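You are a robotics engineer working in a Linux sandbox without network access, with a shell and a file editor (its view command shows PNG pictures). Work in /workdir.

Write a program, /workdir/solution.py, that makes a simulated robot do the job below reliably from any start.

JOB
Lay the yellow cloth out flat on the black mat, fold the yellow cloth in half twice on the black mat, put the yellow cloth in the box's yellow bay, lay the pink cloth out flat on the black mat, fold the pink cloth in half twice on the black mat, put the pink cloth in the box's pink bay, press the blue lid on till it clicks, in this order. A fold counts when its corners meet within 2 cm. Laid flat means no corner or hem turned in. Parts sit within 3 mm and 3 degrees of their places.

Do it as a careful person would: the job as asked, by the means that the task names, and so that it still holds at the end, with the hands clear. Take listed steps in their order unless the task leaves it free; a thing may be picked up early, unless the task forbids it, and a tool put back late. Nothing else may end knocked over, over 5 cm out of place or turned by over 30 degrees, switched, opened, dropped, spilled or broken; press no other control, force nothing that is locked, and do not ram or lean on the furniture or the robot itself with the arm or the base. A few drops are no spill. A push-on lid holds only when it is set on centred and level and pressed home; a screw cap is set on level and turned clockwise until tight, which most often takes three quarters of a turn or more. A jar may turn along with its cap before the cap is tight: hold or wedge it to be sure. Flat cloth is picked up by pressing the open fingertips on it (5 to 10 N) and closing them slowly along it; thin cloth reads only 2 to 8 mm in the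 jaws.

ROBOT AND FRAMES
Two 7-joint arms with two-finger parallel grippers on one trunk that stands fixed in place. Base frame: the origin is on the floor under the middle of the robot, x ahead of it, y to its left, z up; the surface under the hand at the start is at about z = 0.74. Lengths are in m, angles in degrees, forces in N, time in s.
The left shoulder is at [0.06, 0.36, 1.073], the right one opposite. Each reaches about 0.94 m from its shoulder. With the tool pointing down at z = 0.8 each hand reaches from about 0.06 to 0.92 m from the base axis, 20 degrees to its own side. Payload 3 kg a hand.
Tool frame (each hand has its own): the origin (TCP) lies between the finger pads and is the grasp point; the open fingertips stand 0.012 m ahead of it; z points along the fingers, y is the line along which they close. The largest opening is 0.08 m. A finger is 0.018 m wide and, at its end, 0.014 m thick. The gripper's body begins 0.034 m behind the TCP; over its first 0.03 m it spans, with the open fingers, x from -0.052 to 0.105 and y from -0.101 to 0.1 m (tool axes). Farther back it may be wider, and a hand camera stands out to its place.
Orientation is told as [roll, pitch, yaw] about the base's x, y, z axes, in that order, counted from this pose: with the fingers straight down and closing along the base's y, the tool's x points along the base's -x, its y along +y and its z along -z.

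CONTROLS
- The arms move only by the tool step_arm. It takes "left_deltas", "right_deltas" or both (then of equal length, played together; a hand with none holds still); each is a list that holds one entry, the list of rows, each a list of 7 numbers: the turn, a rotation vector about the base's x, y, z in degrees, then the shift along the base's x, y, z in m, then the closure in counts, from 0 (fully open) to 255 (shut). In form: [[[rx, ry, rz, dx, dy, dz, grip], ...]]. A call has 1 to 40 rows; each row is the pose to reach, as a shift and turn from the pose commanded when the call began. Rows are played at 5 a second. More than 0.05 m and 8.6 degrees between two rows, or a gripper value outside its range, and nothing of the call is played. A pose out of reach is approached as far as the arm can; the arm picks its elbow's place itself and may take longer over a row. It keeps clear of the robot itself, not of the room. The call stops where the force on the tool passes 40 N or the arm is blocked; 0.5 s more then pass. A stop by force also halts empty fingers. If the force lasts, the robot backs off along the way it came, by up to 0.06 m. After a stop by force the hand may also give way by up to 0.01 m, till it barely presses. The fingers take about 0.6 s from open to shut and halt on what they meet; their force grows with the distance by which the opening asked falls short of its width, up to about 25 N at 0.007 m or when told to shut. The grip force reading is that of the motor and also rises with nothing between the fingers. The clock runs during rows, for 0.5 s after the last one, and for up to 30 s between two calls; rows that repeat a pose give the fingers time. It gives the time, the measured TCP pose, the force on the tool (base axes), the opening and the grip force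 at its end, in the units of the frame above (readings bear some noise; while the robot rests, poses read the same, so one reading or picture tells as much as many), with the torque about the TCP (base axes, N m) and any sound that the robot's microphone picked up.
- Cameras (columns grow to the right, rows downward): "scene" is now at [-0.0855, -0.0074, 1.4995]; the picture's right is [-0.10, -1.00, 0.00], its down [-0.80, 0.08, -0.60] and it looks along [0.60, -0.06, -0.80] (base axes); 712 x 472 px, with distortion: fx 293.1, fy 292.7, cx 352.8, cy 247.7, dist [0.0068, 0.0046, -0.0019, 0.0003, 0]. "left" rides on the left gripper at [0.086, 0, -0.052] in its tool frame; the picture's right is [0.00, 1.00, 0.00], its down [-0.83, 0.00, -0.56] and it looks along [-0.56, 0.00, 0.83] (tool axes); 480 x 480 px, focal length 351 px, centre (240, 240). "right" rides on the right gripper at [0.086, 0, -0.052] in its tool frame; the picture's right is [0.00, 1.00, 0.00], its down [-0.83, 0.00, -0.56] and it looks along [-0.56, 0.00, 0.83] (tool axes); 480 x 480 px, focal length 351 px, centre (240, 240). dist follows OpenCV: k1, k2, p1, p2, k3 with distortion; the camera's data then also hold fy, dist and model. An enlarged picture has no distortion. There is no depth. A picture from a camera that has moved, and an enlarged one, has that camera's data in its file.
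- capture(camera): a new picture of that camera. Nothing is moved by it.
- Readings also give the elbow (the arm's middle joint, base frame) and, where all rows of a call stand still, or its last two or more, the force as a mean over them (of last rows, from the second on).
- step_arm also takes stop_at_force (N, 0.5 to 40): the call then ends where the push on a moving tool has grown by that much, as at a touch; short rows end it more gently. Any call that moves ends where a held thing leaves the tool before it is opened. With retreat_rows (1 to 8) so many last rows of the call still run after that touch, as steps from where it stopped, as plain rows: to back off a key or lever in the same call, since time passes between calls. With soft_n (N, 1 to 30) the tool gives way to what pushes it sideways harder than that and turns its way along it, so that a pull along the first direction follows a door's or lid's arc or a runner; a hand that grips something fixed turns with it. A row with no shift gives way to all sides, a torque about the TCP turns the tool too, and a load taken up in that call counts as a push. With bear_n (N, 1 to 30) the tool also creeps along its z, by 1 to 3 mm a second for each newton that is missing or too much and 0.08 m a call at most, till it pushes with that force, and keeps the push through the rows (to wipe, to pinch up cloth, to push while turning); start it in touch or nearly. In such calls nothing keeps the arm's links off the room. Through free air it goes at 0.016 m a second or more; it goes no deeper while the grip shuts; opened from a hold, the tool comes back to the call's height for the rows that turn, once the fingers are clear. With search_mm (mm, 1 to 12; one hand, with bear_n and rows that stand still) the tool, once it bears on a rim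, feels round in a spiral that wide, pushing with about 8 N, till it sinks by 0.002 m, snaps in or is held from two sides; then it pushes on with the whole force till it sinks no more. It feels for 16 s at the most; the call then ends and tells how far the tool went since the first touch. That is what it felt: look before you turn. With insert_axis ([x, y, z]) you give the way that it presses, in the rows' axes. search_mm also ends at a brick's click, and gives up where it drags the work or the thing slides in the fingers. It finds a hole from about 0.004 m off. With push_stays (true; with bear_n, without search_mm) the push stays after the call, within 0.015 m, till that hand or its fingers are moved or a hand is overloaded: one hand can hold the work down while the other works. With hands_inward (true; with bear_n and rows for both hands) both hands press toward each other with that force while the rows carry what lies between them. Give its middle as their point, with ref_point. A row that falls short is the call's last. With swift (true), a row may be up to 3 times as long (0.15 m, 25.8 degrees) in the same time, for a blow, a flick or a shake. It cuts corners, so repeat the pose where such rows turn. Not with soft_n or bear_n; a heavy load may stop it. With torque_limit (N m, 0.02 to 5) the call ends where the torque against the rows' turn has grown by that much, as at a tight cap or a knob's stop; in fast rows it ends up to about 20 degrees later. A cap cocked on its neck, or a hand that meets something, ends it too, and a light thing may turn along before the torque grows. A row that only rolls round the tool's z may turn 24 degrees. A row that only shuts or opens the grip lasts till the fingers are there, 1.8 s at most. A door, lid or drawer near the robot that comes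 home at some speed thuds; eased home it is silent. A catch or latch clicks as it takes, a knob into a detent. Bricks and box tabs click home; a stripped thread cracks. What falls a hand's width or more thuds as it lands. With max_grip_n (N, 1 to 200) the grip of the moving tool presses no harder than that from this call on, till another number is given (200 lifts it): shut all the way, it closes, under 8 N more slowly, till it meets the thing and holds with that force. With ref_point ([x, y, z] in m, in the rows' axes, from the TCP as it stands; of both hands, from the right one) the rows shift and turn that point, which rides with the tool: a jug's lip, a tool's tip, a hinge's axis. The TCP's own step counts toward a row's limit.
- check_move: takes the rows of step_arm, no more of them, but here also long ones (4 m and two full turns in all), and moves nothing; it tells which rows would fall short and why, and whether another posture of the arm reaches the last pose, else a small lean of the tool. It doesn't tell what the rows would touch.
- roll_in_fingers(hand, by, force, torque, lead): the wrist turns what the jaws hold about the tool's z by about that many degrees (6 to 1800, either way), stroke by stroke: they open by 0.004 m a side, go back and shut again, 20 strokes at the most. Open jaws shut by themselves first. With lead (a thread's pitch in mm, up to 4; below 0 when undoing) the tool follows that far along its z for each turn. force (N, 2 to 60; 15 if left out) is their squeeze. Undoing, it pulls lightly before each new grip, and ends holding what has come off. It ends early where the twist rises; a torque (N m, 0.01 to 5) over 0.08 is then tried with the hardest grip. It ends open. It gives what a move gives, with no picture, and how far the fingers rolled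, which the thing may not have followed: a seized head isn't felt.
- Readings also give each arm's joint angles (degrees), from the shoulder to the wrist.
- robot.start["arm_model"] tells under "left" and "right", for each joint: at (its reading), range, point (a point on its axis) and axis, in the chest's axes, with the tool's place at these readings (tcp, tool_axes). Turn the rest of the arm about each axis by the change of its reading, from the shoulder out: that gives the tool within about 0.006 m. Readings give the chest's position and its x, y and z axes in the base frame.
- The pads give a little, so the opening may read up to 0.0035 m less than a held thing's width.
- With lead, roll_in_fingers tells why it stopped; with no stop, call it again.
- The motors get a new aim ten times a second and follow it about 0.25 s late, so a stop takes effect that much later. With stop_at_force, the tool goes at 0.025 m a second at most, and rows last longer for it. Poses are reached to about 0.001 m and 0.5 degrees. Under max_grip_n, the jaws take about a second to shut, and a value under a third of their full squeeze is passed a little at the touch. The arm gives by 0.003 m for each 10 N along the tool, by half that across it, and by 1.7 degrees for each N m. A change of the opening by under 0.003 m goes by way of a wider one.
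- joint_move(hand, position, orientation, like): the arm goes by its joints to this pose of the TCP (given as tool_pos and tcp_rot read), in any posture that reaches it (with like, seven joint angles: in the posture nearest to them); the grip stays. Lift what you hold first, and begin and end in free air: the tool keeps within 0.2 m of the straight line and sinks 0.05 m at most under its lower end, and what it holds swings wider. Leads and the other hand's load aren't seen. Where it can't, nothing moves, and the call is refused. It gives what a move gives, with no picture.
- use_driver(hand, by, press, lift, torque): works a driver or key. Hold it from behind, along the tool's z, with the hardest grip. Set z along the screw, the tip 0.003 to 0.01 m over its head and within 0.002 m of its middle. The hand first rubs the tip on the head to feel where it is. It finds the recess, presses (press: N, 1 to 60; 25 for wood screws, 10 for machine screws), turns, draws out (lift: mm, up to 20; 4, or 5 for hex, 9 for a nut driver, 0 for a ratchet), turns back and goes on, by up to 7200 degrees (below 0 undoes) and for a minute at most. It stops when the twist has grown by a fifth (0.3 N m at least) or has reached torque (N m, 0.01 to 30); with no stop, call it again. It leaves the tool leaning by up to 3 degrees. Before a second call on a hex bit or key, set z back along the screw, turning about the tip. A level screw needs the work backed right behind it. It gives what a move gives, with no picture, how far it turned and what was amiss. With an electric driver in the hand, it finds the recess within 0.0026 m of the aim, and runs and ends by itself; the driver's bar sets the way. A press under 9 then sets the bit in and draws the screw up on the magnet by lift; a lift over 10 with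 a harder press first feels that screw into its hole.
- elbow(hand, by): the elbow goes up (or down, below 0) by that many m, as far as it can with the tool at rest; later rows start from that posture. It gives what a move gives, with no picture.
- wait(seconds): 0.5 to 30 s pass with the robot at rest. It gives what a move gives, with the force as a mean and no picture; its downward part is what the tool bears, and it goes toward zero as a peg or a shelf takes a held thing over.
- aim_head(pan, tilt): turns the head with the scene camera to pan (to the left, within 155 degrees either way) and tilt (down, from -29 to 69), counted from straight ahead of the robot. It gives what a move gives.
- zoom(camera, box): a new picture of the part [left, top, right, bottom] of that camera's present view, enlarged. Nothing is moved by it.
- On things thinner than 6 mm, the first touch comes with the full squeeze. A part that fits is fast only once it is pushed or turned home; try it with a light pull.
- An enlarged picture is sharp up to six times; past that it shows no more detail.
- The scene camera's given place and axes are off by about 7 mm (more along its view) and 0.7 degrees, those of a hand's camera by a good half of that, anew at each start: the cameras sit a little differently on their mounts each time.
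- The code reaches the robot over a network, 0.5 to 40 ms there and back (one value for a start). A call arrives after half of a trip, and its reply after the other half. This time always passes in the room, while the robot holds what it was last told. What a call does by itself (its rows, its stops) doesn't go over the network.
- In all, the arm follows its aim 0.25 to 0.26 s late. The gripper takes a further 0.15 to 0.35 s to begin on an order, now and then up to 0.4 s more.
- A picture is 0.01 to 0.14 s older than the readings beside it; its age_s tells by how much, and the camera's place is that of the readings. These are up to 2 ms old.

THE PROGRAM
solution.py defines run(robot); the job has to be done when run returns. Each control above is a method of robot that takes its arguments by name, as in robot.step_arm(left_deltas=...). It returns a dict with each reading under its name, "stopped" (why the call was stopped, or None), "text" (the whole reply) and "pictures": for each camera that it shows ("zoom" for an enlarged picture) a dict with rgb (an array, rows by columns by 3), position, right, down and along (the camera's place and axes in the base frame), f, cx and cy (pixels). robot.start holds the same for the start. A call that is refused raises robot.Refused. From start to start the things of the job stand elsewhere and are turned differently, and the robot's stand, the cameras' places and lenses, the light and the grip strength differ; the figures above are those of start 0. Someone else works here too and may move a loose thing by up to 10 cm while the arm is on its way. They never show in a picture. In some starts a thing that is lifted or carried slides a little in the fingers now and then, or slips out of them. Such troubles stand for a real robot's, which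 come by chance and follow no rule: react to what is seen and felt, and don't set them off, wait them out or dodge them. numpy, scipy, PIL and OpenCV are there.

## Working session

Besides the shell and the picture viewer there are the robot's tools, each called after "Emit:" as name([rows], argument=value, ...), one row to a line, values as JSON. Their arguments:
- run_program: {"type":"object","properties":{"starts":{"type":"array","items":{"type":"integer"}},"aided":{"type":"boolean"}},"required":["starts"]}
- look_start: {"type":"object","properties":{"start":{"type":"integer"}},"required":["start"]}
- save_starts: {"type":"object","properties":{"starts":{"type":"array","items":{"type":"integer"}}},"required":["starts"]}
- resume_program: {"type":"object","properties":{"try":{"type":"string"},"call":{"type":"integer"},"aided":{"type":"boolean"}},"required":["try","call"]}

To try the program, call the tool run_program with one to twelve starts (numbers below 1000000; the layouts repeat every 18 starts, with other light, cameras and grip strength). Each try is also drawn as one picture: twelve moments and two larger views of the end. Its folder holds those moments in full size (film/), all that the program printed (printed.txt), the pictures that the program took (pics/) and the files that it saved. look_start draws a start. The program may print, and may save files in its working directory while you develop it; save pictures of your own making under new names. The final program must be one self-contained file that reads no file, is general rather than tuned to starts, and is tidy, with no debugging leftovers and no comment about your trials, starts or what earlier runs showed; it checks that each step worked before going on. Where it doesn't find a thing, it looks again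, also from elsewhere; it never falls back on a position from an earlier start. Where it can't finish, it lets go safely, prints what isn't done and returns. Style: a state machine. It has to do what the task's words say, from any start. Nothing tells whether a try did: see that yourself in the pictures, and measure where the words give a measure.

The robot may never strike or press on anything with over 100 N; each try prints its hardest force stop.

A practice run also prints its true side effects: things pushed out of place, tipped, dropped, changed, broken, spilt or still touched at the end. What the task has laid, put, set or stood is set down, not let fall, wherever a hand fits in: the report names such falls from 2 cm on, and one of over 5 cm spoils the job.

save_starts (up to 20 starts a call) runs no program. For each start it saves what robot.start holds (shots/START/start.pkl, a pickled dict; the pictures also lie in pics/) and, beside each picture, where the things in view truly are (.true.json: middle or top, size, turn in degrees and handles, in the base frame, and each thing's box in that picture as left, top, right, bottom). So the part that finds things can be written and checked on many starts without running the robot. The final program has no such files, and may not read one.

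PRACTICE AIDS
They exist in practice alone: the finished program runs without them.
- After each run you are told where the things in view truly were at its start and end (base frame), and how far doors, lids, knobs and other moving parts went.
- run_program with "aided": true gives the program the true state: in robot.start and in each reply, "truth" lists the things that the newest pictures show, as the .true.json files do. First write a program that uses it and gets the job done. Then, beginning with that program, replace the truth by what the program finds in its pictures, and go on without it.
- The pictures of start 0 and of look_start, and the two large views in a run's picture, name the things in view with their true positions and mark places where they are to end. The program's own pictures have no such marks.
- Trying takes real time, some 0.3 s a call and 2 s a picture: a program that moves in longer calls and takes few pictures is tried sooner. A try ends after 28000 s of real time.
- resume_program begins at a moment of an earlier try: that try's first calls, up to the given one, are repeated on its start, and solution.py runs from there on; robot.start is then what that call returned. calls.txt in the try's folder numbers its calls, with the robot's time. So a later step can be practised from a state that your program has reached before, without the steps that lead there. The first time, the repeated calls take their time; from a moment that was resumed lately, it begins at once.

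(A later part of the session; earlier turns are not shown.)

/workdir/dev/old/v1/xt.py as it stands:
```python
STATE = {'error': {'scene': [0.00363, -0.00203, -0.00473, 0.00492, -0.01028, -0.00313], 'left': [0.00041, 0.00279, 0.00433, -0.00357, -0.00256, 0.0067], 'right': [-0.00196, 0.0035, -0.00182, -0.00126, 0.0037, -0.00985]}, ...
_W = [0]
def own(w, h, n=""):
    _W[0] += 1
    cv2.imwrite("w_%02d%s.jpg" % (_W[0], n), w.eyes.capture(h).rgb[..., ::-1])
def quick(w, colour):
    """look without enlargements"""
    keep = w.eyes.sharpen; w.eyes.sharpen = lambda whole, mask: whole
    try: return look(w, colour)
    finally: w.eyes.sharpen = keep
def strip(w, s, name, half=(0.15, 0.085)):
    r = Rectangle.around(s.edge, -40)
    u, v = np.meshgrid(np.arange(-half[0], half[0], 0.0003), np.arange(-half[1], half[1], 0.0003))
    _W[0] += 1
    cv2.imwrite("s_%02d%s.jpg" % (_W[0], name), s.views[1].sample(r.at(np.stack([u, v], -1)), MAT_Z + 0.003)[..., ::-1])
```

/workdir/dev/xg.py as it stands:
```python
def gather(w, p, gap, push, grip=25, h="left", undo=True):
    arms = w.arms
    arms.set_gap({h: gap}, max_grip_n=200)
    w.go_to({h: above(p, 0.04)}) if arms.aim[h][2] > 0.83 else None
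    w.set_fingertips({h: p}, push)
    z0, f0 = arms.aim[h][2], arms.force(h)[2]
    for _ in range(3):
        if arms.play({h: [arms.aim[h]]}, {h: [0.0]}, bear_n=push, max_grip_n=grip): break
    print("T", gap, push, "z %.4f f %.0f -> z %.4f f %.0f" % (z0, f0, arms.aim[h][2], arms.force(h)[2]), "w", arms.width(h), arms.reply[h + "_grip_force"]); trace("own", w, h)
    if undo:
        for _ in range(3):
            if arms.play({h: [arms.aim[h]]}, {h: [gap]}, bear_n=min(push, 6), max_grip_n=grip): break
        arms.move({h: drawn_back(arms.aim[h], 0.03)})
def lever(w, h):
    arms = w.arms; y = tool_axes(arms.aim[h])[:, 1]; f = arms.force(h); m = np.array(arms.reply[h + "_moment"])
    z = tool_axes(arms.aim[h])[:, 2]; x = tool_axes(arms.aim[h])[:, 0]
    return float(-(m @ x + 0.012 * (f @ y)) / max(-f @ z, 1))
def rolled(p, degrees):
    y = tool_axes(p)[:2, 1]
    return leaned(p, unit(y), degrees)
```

View /workdir/dev/m.png

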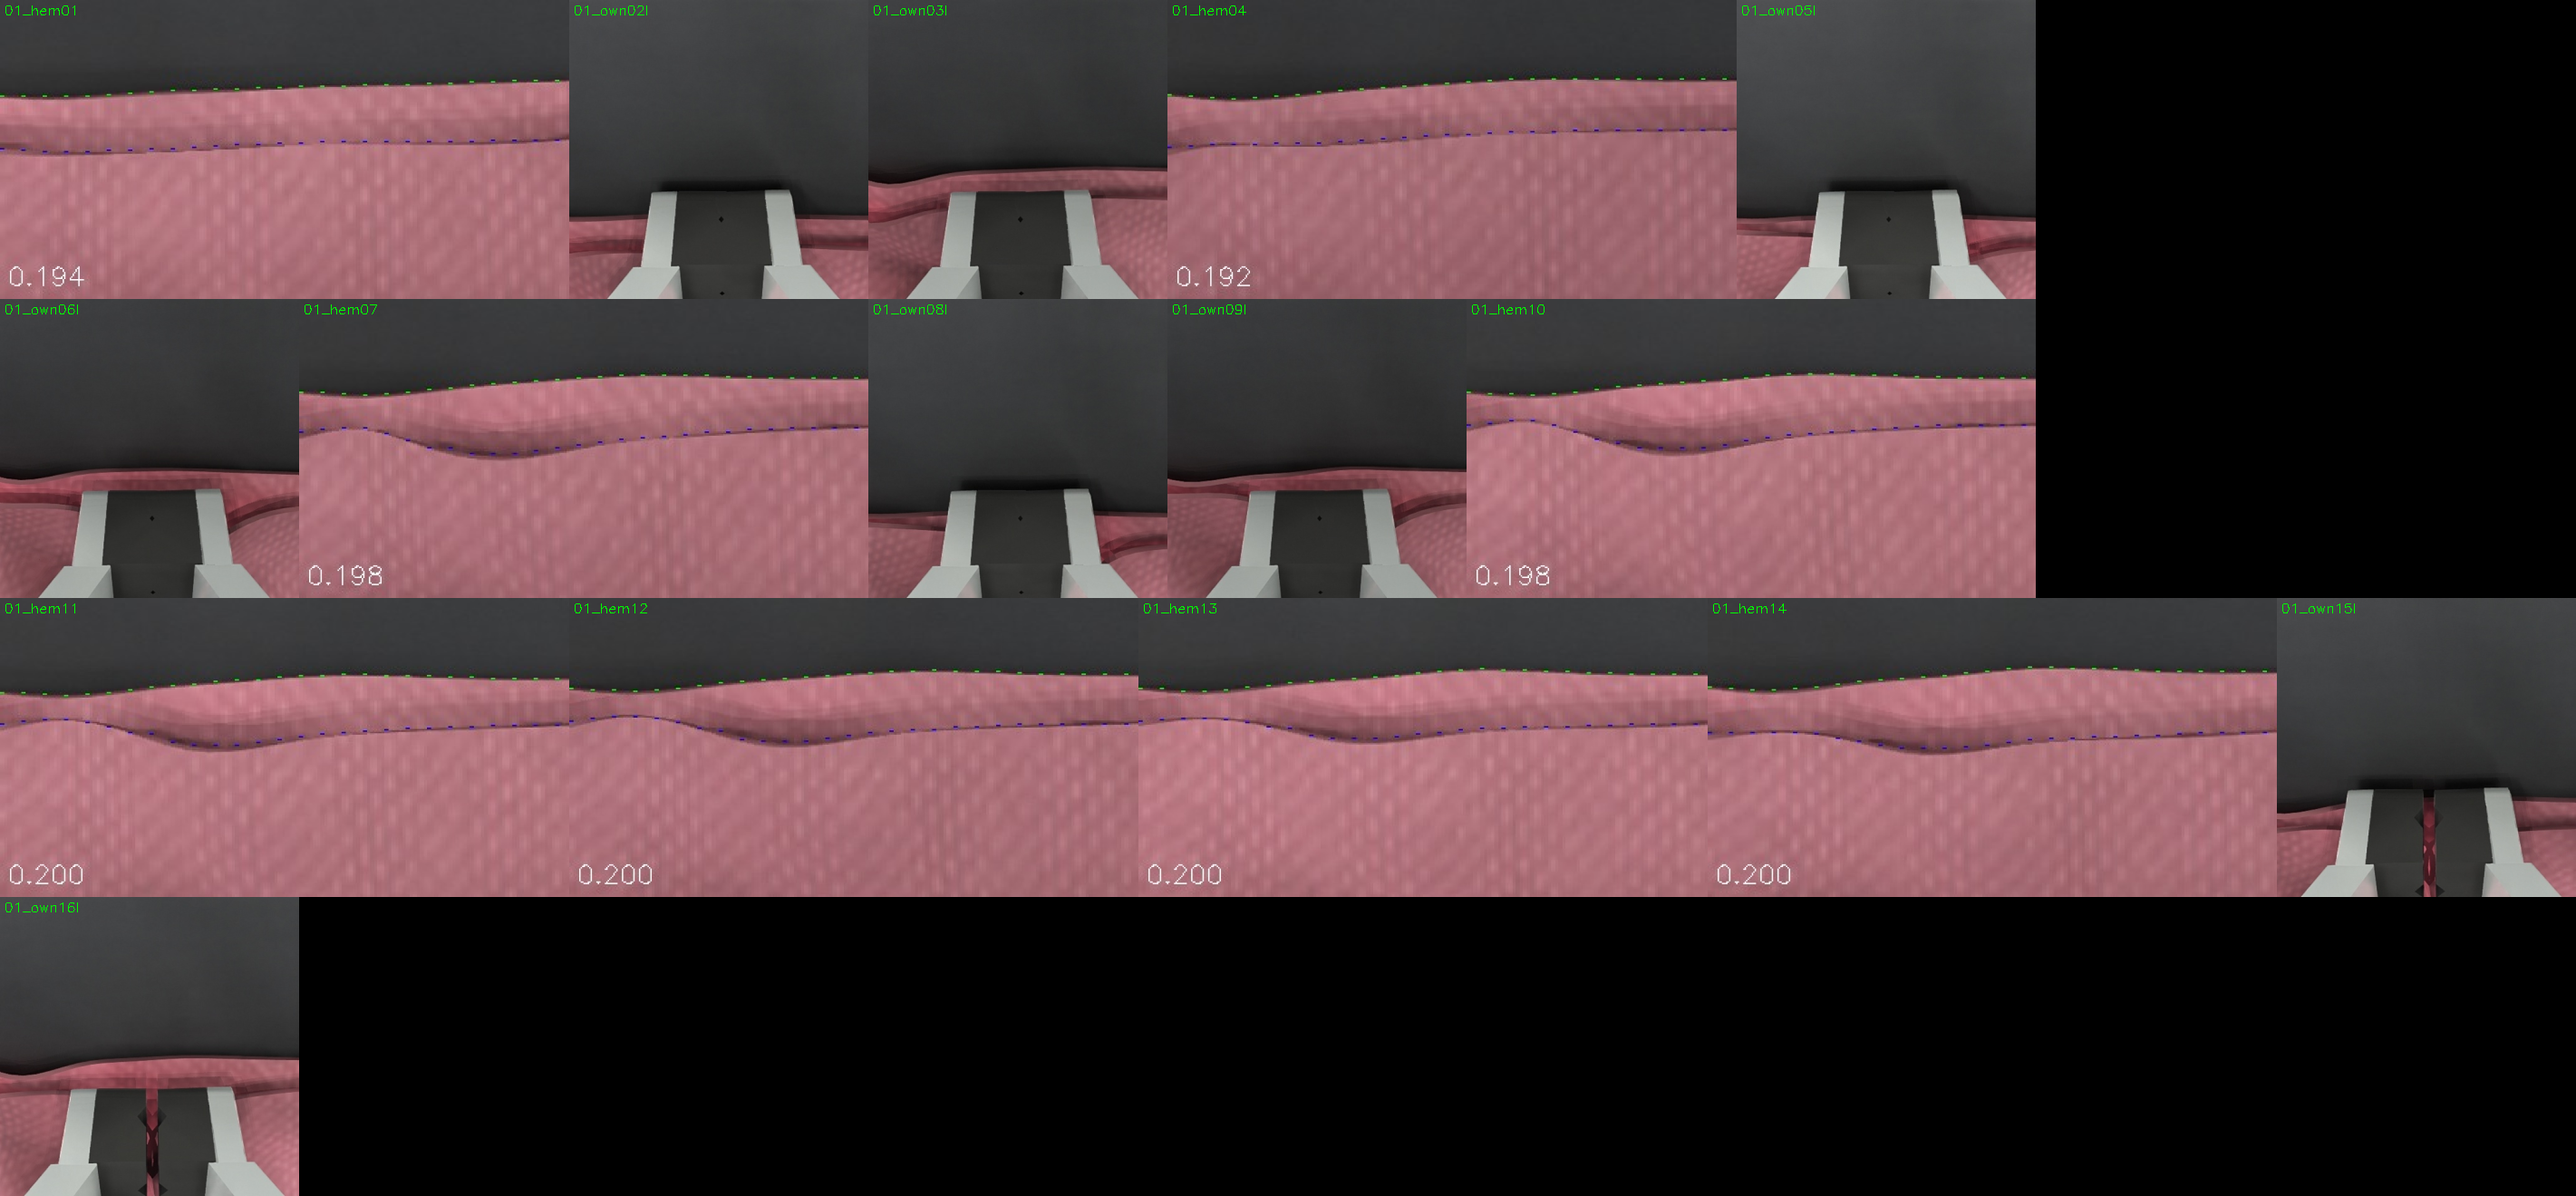

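```bash
cd /workdir/dev; wc -l p*.py xt.py xg.py; cat mk.sh; cat p1_core.py
```

```text
   61 p0_dev.py
  476 p1_core.py
  310 p2_cloth.py
  101 p3_box.py
  258 p4_plan.py
  487 p5_hands.py
   78 p6_judge.py
  156 p8_run.py
   22 p9_draw.py
   37 xt.py
   20 xg.py
 2006 total
#!/bin/bash
cd /workdir/dev
cat $(ls p[1-7]_*.py) p0_dev.py p9_draw.py > lib.py
if [ -n "$1" ]; then cat lib.py "$@" > ../solution.py; else cat lib.py p8_run.py > ../solution.py; fi
echo '
_run = run
def run(robot):
    try: _run(robot)
    finally: print("\n" * 3 + " " * 2500 + ".")' >> ../solution.py
python3 -m py_compile ../solution.py
"""Flatten, fold and box two cloths with a two-armed robot, then press the lid on."""
import collections
import copy
import functools
import itertools
import math

import cv2
import numpy as np
from scipy import ndimage, optimize
from scipy.spatial.transform import Rotation

HANDS = ("left", "right")
SIDE = {"left": 1.0, "right": -1.0}
SHOULDER = {"left": np.array([0.06, 0.36, 1.073]), "right": np.array([0.06, -0.36, 1.073])}
TOOL_DOWN = np.diag([-1.0, 1.0, -1.0])
CAMERA_PLACE = np.array([0.086, 0.0, -0.052])
CAMERA_LEAN = math.atan2(0.56, 0.83)
TIP = 0.012
OPEN = 0.08
TABLE_Z = 0.74
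MAT_Z = 0.742
MAT_SIZE = 0.33
CLOTH_SIZE = 0.258
BOX_SIZE = (0.35, 0.176)
RIM_Z = 0.78
FLOOR_Z = 0.744


# ---------------------------------------------------------------- geometry

def unit(v):
    v = np.asarray(v, float)
    return v / max(np.linalg.norm(v), 1e-12)


def dist(a, b):
    return float(np.linalg.norm(np.asarray(a, float) - np.asarray(b, float)))


def perp(v):
    return np.array([-v[1], v[0]])


def cross(a, b):
    return a[..., 0] * b[..., 1] - a[..., 1] * b[..., 0]


def heading(v):
    return math.degrees(math.atan2(v[1], v[0]))


def direction(degrees):
    return np.array([math.cos(math.radians(degrees)), math.sin(math.radians(degrees))])


def wrap(angle, period=360.0, about=0.0):
    """The angle, shifted by whole periods to lie nearest to `about`."""
    return (angle - about + period / 2) % period - period / 2 + about


def pose(xy, z, yaw=0.0, pitch=0.0, roll=0.0):
    """A tool pose as x, y, z, roll, pitch, yaw."""
    return np.array([xy[0], xy[1], z, roll, pitch, yaw], float)


def tool_axes(p):
    return Rotation.from_euler("xyz", p[3:], degrees=True).as_matrix() @ TOOL_DOWN


def aimed(eye, target, yaw=0.0):
    """The tool pose that puts the hand camera at `eye`, looking at `target`."""
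    d = Rotation.from_euler("z", -yaw, degrees=True).apply(unit(np.subtract(target, eye)))
    roll = math.asin(np.clip(d[1] / math.cos(CAMERA_LEAN), -1, 1))
    pitch = math.atan2(math.tan(CAMERA_LEAN), math.cos(roll)) - math.atan2(d[0], -d[2])
    p = pose(eye, eye[2], yaw, math.degrees(pitch), math.degrees(roll))
    p[:3] -= tool_axes(p) @ CAMERA_PLACE
    return p


def stretch_of_arm(hand, p):
    """Distance from the shoulder to the wrist at a tool pose; the arm is straight at 0.719 m."""
    z = tool_axes(p)[:, 2]
    flange = p[:3] - 0.207 * z
    back = SHOULDER[hand] - flange
    return dist(flange + 0.088 * unit(back - z * (back @ z)), SHOULDER[hand])


# ---------------------------------------------------------------- arms

class Mishap(Exception):
    """A step did not go as planned."""


class Arms:
    """Both arms, driven through absolute tool poses."""

    def __init__(self, robot):
        self.robot = robot
        self.reply = robot.start
        self.aim = {h: np.zeros(6) for h in HANDS}
        self.gap = {}
        self.heard = ""
        for h in HANDS:
            self.aim[h] = self.measured(h)
            self.gap[h] = OPEN if self.width(h) > 0.07 else 0.0

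    def measured(self, hand):
        p = np.array([*self.reply[hand + "_tool_pos"], *self.reply[hand + "_tcp_rot"]], float)
        p[5] = wrap(p[5], about=self.aim[hand][5])
        return p

    def force(self, hand):
        return np.array(self.reply[hand + "_contact_force"], float)

    def width(self, hand):
        return self.reply[hand + "_grip_width"]

    def _deltas(self, hand, poses, gaps):
        start = self.aim[hand]
        undo = tool_axes(start).T
        rows = []
        for p, gap in zip(poses, gaps):
            turn = Rotation.from_matrix(tool_axes(p) @ undo).as_rotvec(degrees=True)
            closure = int(round(255 * (1 - np.clip(gap / OPEN, 0, 1))))
            rows.append([*map(float, turn), *map(float, p[:3] - start[:3]), closure])
        return [rows]

    def play(self, rows, gaps=None, **options):
        """Play equally long lists of poses; False if the robot stopped short."""
        count = len(next(iter(rows.values())))
        gaps = {h: (gaps or {}).get(h, [self.gap[h]] * count) for h in rows}
        first = 0
        while first < count:
            last = first + 1
            while (last < min(count, first + 40)
                   and all(abs(rows[h][last][5] - self.aim[h][5]) < 160 for h in rows)):
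                last += 1
            deltas = {h + "_deltas": self._deltas(h, rows[h][first:last], gaps[h][first:last]) for h in rows}
            self.reply = self.robot.step_arm(**deltas, **options)
            stopped = bool(self.reply["stopped"])
            self.heard += str(self.reply.get("heard") or "")
            trace("step", self, options)  # DEV
            for h in rows:
                self.aim[h] = np.array(rows[h][last - 1], float)
                self.gap[h] = gaps[h][last - 1]
                found = self.measured(h)
                astray = dist(found[:3], self.aim[h][:3]) > 0.012 or np.abs(found - self.aim[h])[3:].max() > 4
                if stopped or astray or "bear_n" in options or "out of reach" in self.reply["text"]:
                    stopped |= astray and "out of reach" in self.reply["text"]
                    self.aim[h] = found
            if stopped:
                return False
            first = last
        return True

    def rows_through(self, ways, step, turn):
        """Rows that lead the hands, in step with each other, through their way points."""
        rows = {h: [] for h in ways}
        at = {h: self.aim[h] for h in ways}
        for goals in zip(*ways.values()):
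            goals = dict(zip(ways, goals))
            count = max(max(dist(goals[h][:3], at[h][:3]) / step, dist(goals[h][3:], at[h][3:]) / turn)
                        for h in ways)
            count = max(1, math.ceil(count))
            for h in ways:
                rows[h] += [at[h] + (goals[h] - at[h]) * (i + 1) / count for i in range(count)]
            at = goals
        return rows

    def move(self, ways, step=0.045, turn=8.0, rest=0, **options):
        ways = {h: np.atleast_2d(w) for h, w in ways.items()}
        rows = self.rows_through(ways, step, turn)
        return self.play({h: r + [r[-1]] * rest for h, r in rows.items()}, **options)

    def go(self, ways, **options):
        """A move that has to reach its end."""
        if not self.move(ways, **options):
            raise Mishap(self.reply["stopped"] or "a pose was out of reach")

    def travel(self, ways, rest=0):
        """A quick move through free air."""
        self.go(ways, step=0.085, turn=16.0, rest=rest, swift=True)

    def shifted(self, hand, dx=0.0, dy=0.0, dz=0.0):
        return self.aim[hand] + [dx, dy, dz, 0, 0, 0]

    def set_gap(self, gaps, **options):
        return self.play({h: [self.aim[h]] for h in gaps}, {h: [g] for h, g in gaps.items()}, **options)


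# ---------------------------------------------------------------- cameras

class View:
    """A picture together with its camera, corrected by the mount's calibrated error."""

    def __init__(self, camera, picture, error):
        self.camera = camera
        self.rgb = np.ascontiguousarray(picture["rgb"], np.uint8)
        self.focal = np.array([picture["f"], picture.get("fy", picture["f"])], float)
        self.centre = np.array([picture["cx"], picture["cy"]], float) - 0.5
        self.lens = np.array(picture.get("dist", np.zeros(5)), float)
        self.given_eye = np.array(picture["position"], float)
        self.given_axes = np.column_stack([picture["right"], picture["down"], picture["along"]])
        self.correct(error)

    def correct(self, error):
        self.eye = self.given_eye + self.given_axes @ error[:3]
        self.axes = self.given_axes @ Rotation.from_rotvec(error[3:]).as_matrix()

    def pixels(self, points):
        local = (np.asarray(points, float) - self.eye) @ self.axes
        depth = np.maximum(local[..., 2], 1e-6)
        x, y = local[..., 0] / depth, local[..., 1] / depth
        if self.lens.any():
            k1, k2, p1, p2, k3 = self.lens
            r2 = np.minimum(x * x + y * y, 4.0)
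            k = 1 + r2 * (k1 + r2 * (k2 + r2 * k3))
            x, y = (x * k + 2 * p1 * x * y + p2 * (r2 + 2 * x * x),
                    y * k + p1 * (r2 + 2 * y * y) + 2 * p2 * x * y)
        return np.stack([x, y], -1) * self.focal + self.centre

    def on_plane(self, pixels, z):
        """Where the rays through these pixels meet the level plane at height z."""
        flat = (np.asarray(pixels, float).reshape(-1, 2) - self.centre) / self.focal
        if self.lens.any():
            flat = cv2.undistortPoints(flat[:, None], np.eye(3), self.lens)[:, 0]
        rays = np.column_stack([flat, np.ones(len(flat))]) @ self.axes.T
        return self.eye[:2] + rays[:, :2] * ((z - self.eye[2]) / rays[:, 2:])

    def sample(self, xy, z):
        """The colours seen at an array of points on the level plane at height z."""
        points = np.concatenate([xy, np.broadcast_to(z, xy.shape[:-1])[..., None]], -1)
        where = self.pixels(points).astype(np.float32)
        return cv2.remap(self.rgb, where[..., 0], where[..., 1], cv2.INTER_LINEAR)

    def from_above(self, grid, z, image=None):
        """The picture (or an image of its size) redrawn on a map of the level plane at height z."""
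        image = self.rgb if image is None else image
        if self.lens.any():
            where = self.pixels(with_height(grid.points, z)).astype(np.float32)
            return cv2.remap(image, where[..., 0], where[..., 1], cv2.INTER_LINEAR)
        to_world = np.column_stack([[0, -grid.cell, 0], [-grid.cell, 0, 0], [*grid.origin, z] - self.eye])
        lens = np.array([[self.focal[0], 0, self.centre[0]], [0, self.focal[1], self.centre[1]], [0, 0, 1]])
        return cv2.warpPerspective(image, lens @ self.axes.T @ to_world, (grid.size, grid.size),
                                   flags=cv2.INTER_LINEAR | cv2.WARP_INVERSE_MAP)

    def raised(self, xy, z_from, z_to):
        """Points seen on one level plane, moved along their rays to another."""
        return self.eye[:2] + (xy - self.eye[:2]) * (self.eye[2] - z_to) / (self.eye[2] - z_from)


class Grid:
    """A square map of the table: rows run toward the robot, columns to its right."""

    def __init__(self, centre, half, cell):
        self.cell = cell
        self.size = int(round(2 * half / cell))
        self.origin = np.asarray(centre[:2], float) + (self.size - 1) * cell / 2

    def points(self):
        return self.xy(np.stack(np.meshgrid(np.arange(self.size), np.arange(self.size)), -1))

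    def cells(self, mask):
        return self.xy(np.argwhere(mask)[:, ::-1])

    def xy(self, pixels):
        return self.origin - np.asarray(pixels, float)[..., ::-1] * self.cell

    def pixels(self, xy):
        return ((self.origin - np.asarray(xy, float)) / self.cell)[..., ::-1]

    def read(self, image, xy):
        at = np.clip(np.round(self.pixels(xy)).astype(int), 0, self.size - 1)
        return image[at[..., 1], at[..., 0]]

    def fill(self, polygon):
        image = np.zeros((self.size, self.size), np.uint8)
        cv2.fillPoly(image, [np.round(self.pixels(polygon) * 8).astype(np.int32)], 1, shift=3)
        return image > 0


class Eyes:
    """The three cameras and what is known of their mounting errors."""

    def __init__(self, robot):
        self.robot = robot
        self.error = {camera: np.zeros(6) for camera in ("scene", *HANDS)}

    def capture(self, camera):
        picture = self.robot.capture(camera=camera)["pictures"][camera]
        return View(camera, picture, self.error[camera])

    def zoom(self, camera, box):
        picture = self.robot.zoom(camera=camera, box=[float(b) for b in box])["pictures"]["zoom"]
        return View(camera, picture, self.error[camera])

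    def zoom_on(self, whole, points):
        """An enlarged picture of the part of the view `whole` that holds these points."""
        height, width = whole.rgb.shape[:2]
        pixels = whole.pixels(points)
        low, high = pixels.min(0), pixels.max(0)
        scale = float(np.clip(max((high - low) / [width, height]), 1 / 6, 1.0))
        size = np.array([width, height]) * scale
        corner = np.clip((low + high - size) / 2, 0, [width, height] - size)
        return self.zoom(whole.camera, [*corner, *(corner + size)])

    def sharpen(self, whole, mask, factor=3):
        """A hand camera's view at a finer scale, pieced together from enlargements of the masked part."""
        fine = copy.copy(whole)
        fine.rgb = cv2.resize(whole.rgb, None, fx=factor, fy=factor, interpolation=cv2.INTER_CUBIC)
        fine.focal, fine.centre = whole.focal * factor, (whole.centre + 0.5) * factor - 0.5
        size = len(mask) // factor
        wanted = cv2.dilate(mask.astype(np.uint8), disc(4)) > 0
        starts = []
        for used in (np.flatnonzero(wanted.any(0)), np.flatnonzero(wanted.any(1))):
            low, span = used[0], used[-1] + 1 - used[0]
            count = math.ceil(span / size)
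            row = low + (span - count * size) // 2 + size * np.arange(count)
            starts.append(np.clip(row, 0, len(mask) - size))
        for left, top in itertools.product(*starts):
            if mask[top:top + size, left:left + size].any():
                tile = self.zoom(whole.camera, [left, top, left + size, top + size])
                target = fine.rgb[top * factor:(top + size) * factor, left * factor:(left + size) * factor]
                piece = cv2.resize(tile.rgb, target.shape[1::-1]).astype(np.float32)
                target[:] = np.clip(piece * (target.mean((0, 1)) / piece.mean((0, 1))), 0, 255)
        return fine


class Rectangle:
    """A level rectangle: its middle, the heading of its first axis and its two side lengths."""

    def __init__(self, centre, yaw, size):
        self.centre = np.array(centre, float)
        self.yaw = float(yaw)
        self.size = np.array(size, float)

    @property
    def axes(self):
        return np.array([direction(self.yaw), direction(self.yaw + 90)])

    def at(self, local):
        return self.centre + np.asarray(local, float) @ self.axes

    def local(self, xy):
        return (np.asarray(xy, float) - self.centre) @ self.axes.T

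    def corners(self, grow=0.0):
        return self.at(np.array([[1, 1], [-1, 1], [-1, -1], [1, -1]]) * (self.size / 2 + grow))

    def outside(self, xy):
        """How far points lie outside (below 0: inside) the rectangle."""
        return (np.abs(self.local(xy)) - self.size / 2).max(-1)

    @staticmethod
    def around(points, yaw_near=0.0):
        """The smallest rectangle round the points, its first axis within 45 degrees of yaw_near."""
        angle = cv2.minAreaRect((np.asarray(points) * 1000).astype(np.float32))[2]
        box = Rectangle((0, 0), wrap(angle, 90, yaw_near), (0, 0))
        local = box.local(points)
        low, high = local.min(0), local.max(0)
        return Rectangle(box.at((low + high) / 2), box.yaw, high - low)


def with_height(xy, z):
    xy = np.asarray(xy, float)
    return np.concatenate([xy, np.full(xy.shape[:-1] + (1,), z)], -1)


def disc(radius):
    return cv2.getStructuringElement(cv2.MORPH_ELLIPSE, (2 * radius + 1, 2 * radius + 1))


def opened(mask, radius):
    return cv2.morphologyEx(mask.astype(np.uint8), cv2.MORPH_OPEN, disc(radius)) > 0


def closed(mask, radius):
    return cv2.morphologyEx(mask.astype(np.uint8), cv2.MORPH_CLOSE, disc(radius)) > 0


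def blobs(mask, least=1):
    """The connected parts of a mask with at least so many pixels, the largest first."""
    count, labels, stats, _ = cv2.connectedComponentsWithStats(mask.astype(np.uint8))
    order = sorted(range(1, count), key=lambda i: -stats[i, cv2.CC_STAT_AREA])
    return [labels == i for i in order if stats[i, cv2.CC_STAT_AREA] >= least]


def colour_mask(rgb, colour, fullness=1.0):
    hsv = cv2.cvtColor(cv2.GaussianBlur(rgb, (3, 3), 0), cv2.COLOR_RGB2HSV).astype(int)
    hue, saturation, value = hsv[..., 0] * 2, hsv[..., 1], hsv[..., 2]
    if colour == "yellow":
        return (hue > 32) & (hue < 72) & (saturation > 115 * fullness) & (value > 35)
    return ((hue > 310) | (hue < 12)) & (saturation > 62 * fullness) & (value > 45)


# ---------------------------------------------------------------- the mat and the calibration

def spot_mat(view):
    """The dark square on the table, or None."""
    grid = Grid((0.6, 0.0), 0.55, 0.003)
    rgb = view.from_above(grid, MAT_Z)
    value = rgb.max(2).astype(float)
    side = int(MAT_SIZE / grid.cell)
    inner = ndimage.uniform_filter(value, int(side * 0.85))
    rough = np.sqrt(np.maximum(ndimage.uniform_filter(value ** 2, int(side * 0.85)) - inner ** 2, 0))
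    ring = (ndimage.uniform_filter(value, side + 16) * (side + 16) ** 2
            - ndimage.uniform_filter(value, side) * side ** 2) / ((side + 16) ** 2 - side ** 2)
    score = (ring - inner - rough) / (ring + 20)
    row, column = np.unravel_index(np.argmax(score), score.shape)
    dark = opened(closed(value < (inner[row, column] + ring[row, column]) / 2, 1), 4)
    for blob in blobs(dark, side * side // 2):
        if blob[row, column]:
            mat = Rectangle.around(grid.points[blob])
            if np.abs(mat.size - MAT_SIZE).max() < 0.03:
                return Rectangle(mat.centre, mat.yaw, (MAT_SIZE, MAT_SIZE))
    return None


def border_line_pixels(view, line, reach):
    """Pixels on the light line printed along the mat's edge, with the side that each belongs to."""
    found, sides = [], []
    offsets = np.arange(-reach, reach, 0.00025)
    along = np.linspace(-0.9, 0.9, 25) * line.size[0] / 2
    dark = np.percentile(view.sample(Grid(line.centre, 0.14, 0.01).points, MAT_Z).min(2), 25)
    for side in range(4):
        out = direction(line.yaw + 90 * side)
        points = (line.centre + out * (line.size[0] / 2 + offsets)[None, :, None]
                  + perp(out) * along[:, None, None])
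        profiles = np.mean([view.sample(points + perp(out) * s, MAT_Z).astype(float).min(2)
                            for s in (-0.002, 0.0, 0.002)], 0)
        profiles = ndimage.gaussian_filter1d(profiles, 2.0, axis=1)
        flanks = np.maximum(profiles[:, :-32], profiles[:, 32:])
        ridge = (profiles[:, 16:-16] - flanks) * (flanks < 1.3 * dark + 10)
        for profile, strength, row in zip(profiles, ridge, points):
            k = int(np.argmax(strength)) + 16
            ground = max(profile[k - 16], profile[k + 16])
            if strength.max() > 0.25 * ground + 6:
                weight = np.maximum(profile[k - 12:k + 13] - (profile[k] + ground) / 2, 0)
                found.append(weight @ row[k - 12:k + 13] / weight.sum())
                sides.append(side)
    return view.pixels(with_height(np.reshape(found, (-1, 2)), MAT_Z)), np.array(sides, int)


def calibrate(eyes, views, mat):
    """Fit the cameras' mounting errors and the mat's place to its printed line in several views."""
    cameras = list(eyes.error)
    spread = np.concatenate([[0.007] * 3 + [0.012] * 3 if c == "scene" else [0.004] * 3 + [0.007] * 3
                             for c in cameras])

    def unpack(x):
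        for view in views:
            k = 4 + 6 * cameras.index(view.camera)
            view.correct(x[k:k + 6])
        return Rectangle(x[:2], math.degrees(x[2]), (x[3], x[3]))

    def misfit(x, seen):
        line = unpack(x)
        outward = np.array([direction(line.yaw + 90 * side) for side in range(4)])
        parts = [(((view.on_plane(pixels, MAT_Z) - line.centre) * outward[sides]).sum(1) - x[3] / 2) / 0.001
                 for view, (pixels, sides) in zip(views, seen) if len(sides)]
        return np.concatenate(parts + [x[4:] / spread])

    x = np.concatenate([mat.centre, [math.radians(mat.yaw), MAT_SIZE - 0.02], *eyes.error.values()])
    for reach in (0.055, 0.010):
        line = unpack(x)
        seen = [border_line_pixels(view, line, reach) for view in views]
        if sum(len(sides) for _, sides in seen) < 40 * len(views):
            return None
        x = optimize.least_squares(misfit, x, args=(seen,), loss="soft_l1", x_scale=0.001).x
    trace("calib", x, misfit(x, seen), [len(s) for _, s in seen])  # DEV
    line = unpack(x)
    for i, camera in enumerate(cameras):
        eyes.error[camera] = x[4 + 6 * i:10 + 6 * i]
    return Rectangle(line.centre, line.yaw, (MAT_SIZE, MAT_SIZE))
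```

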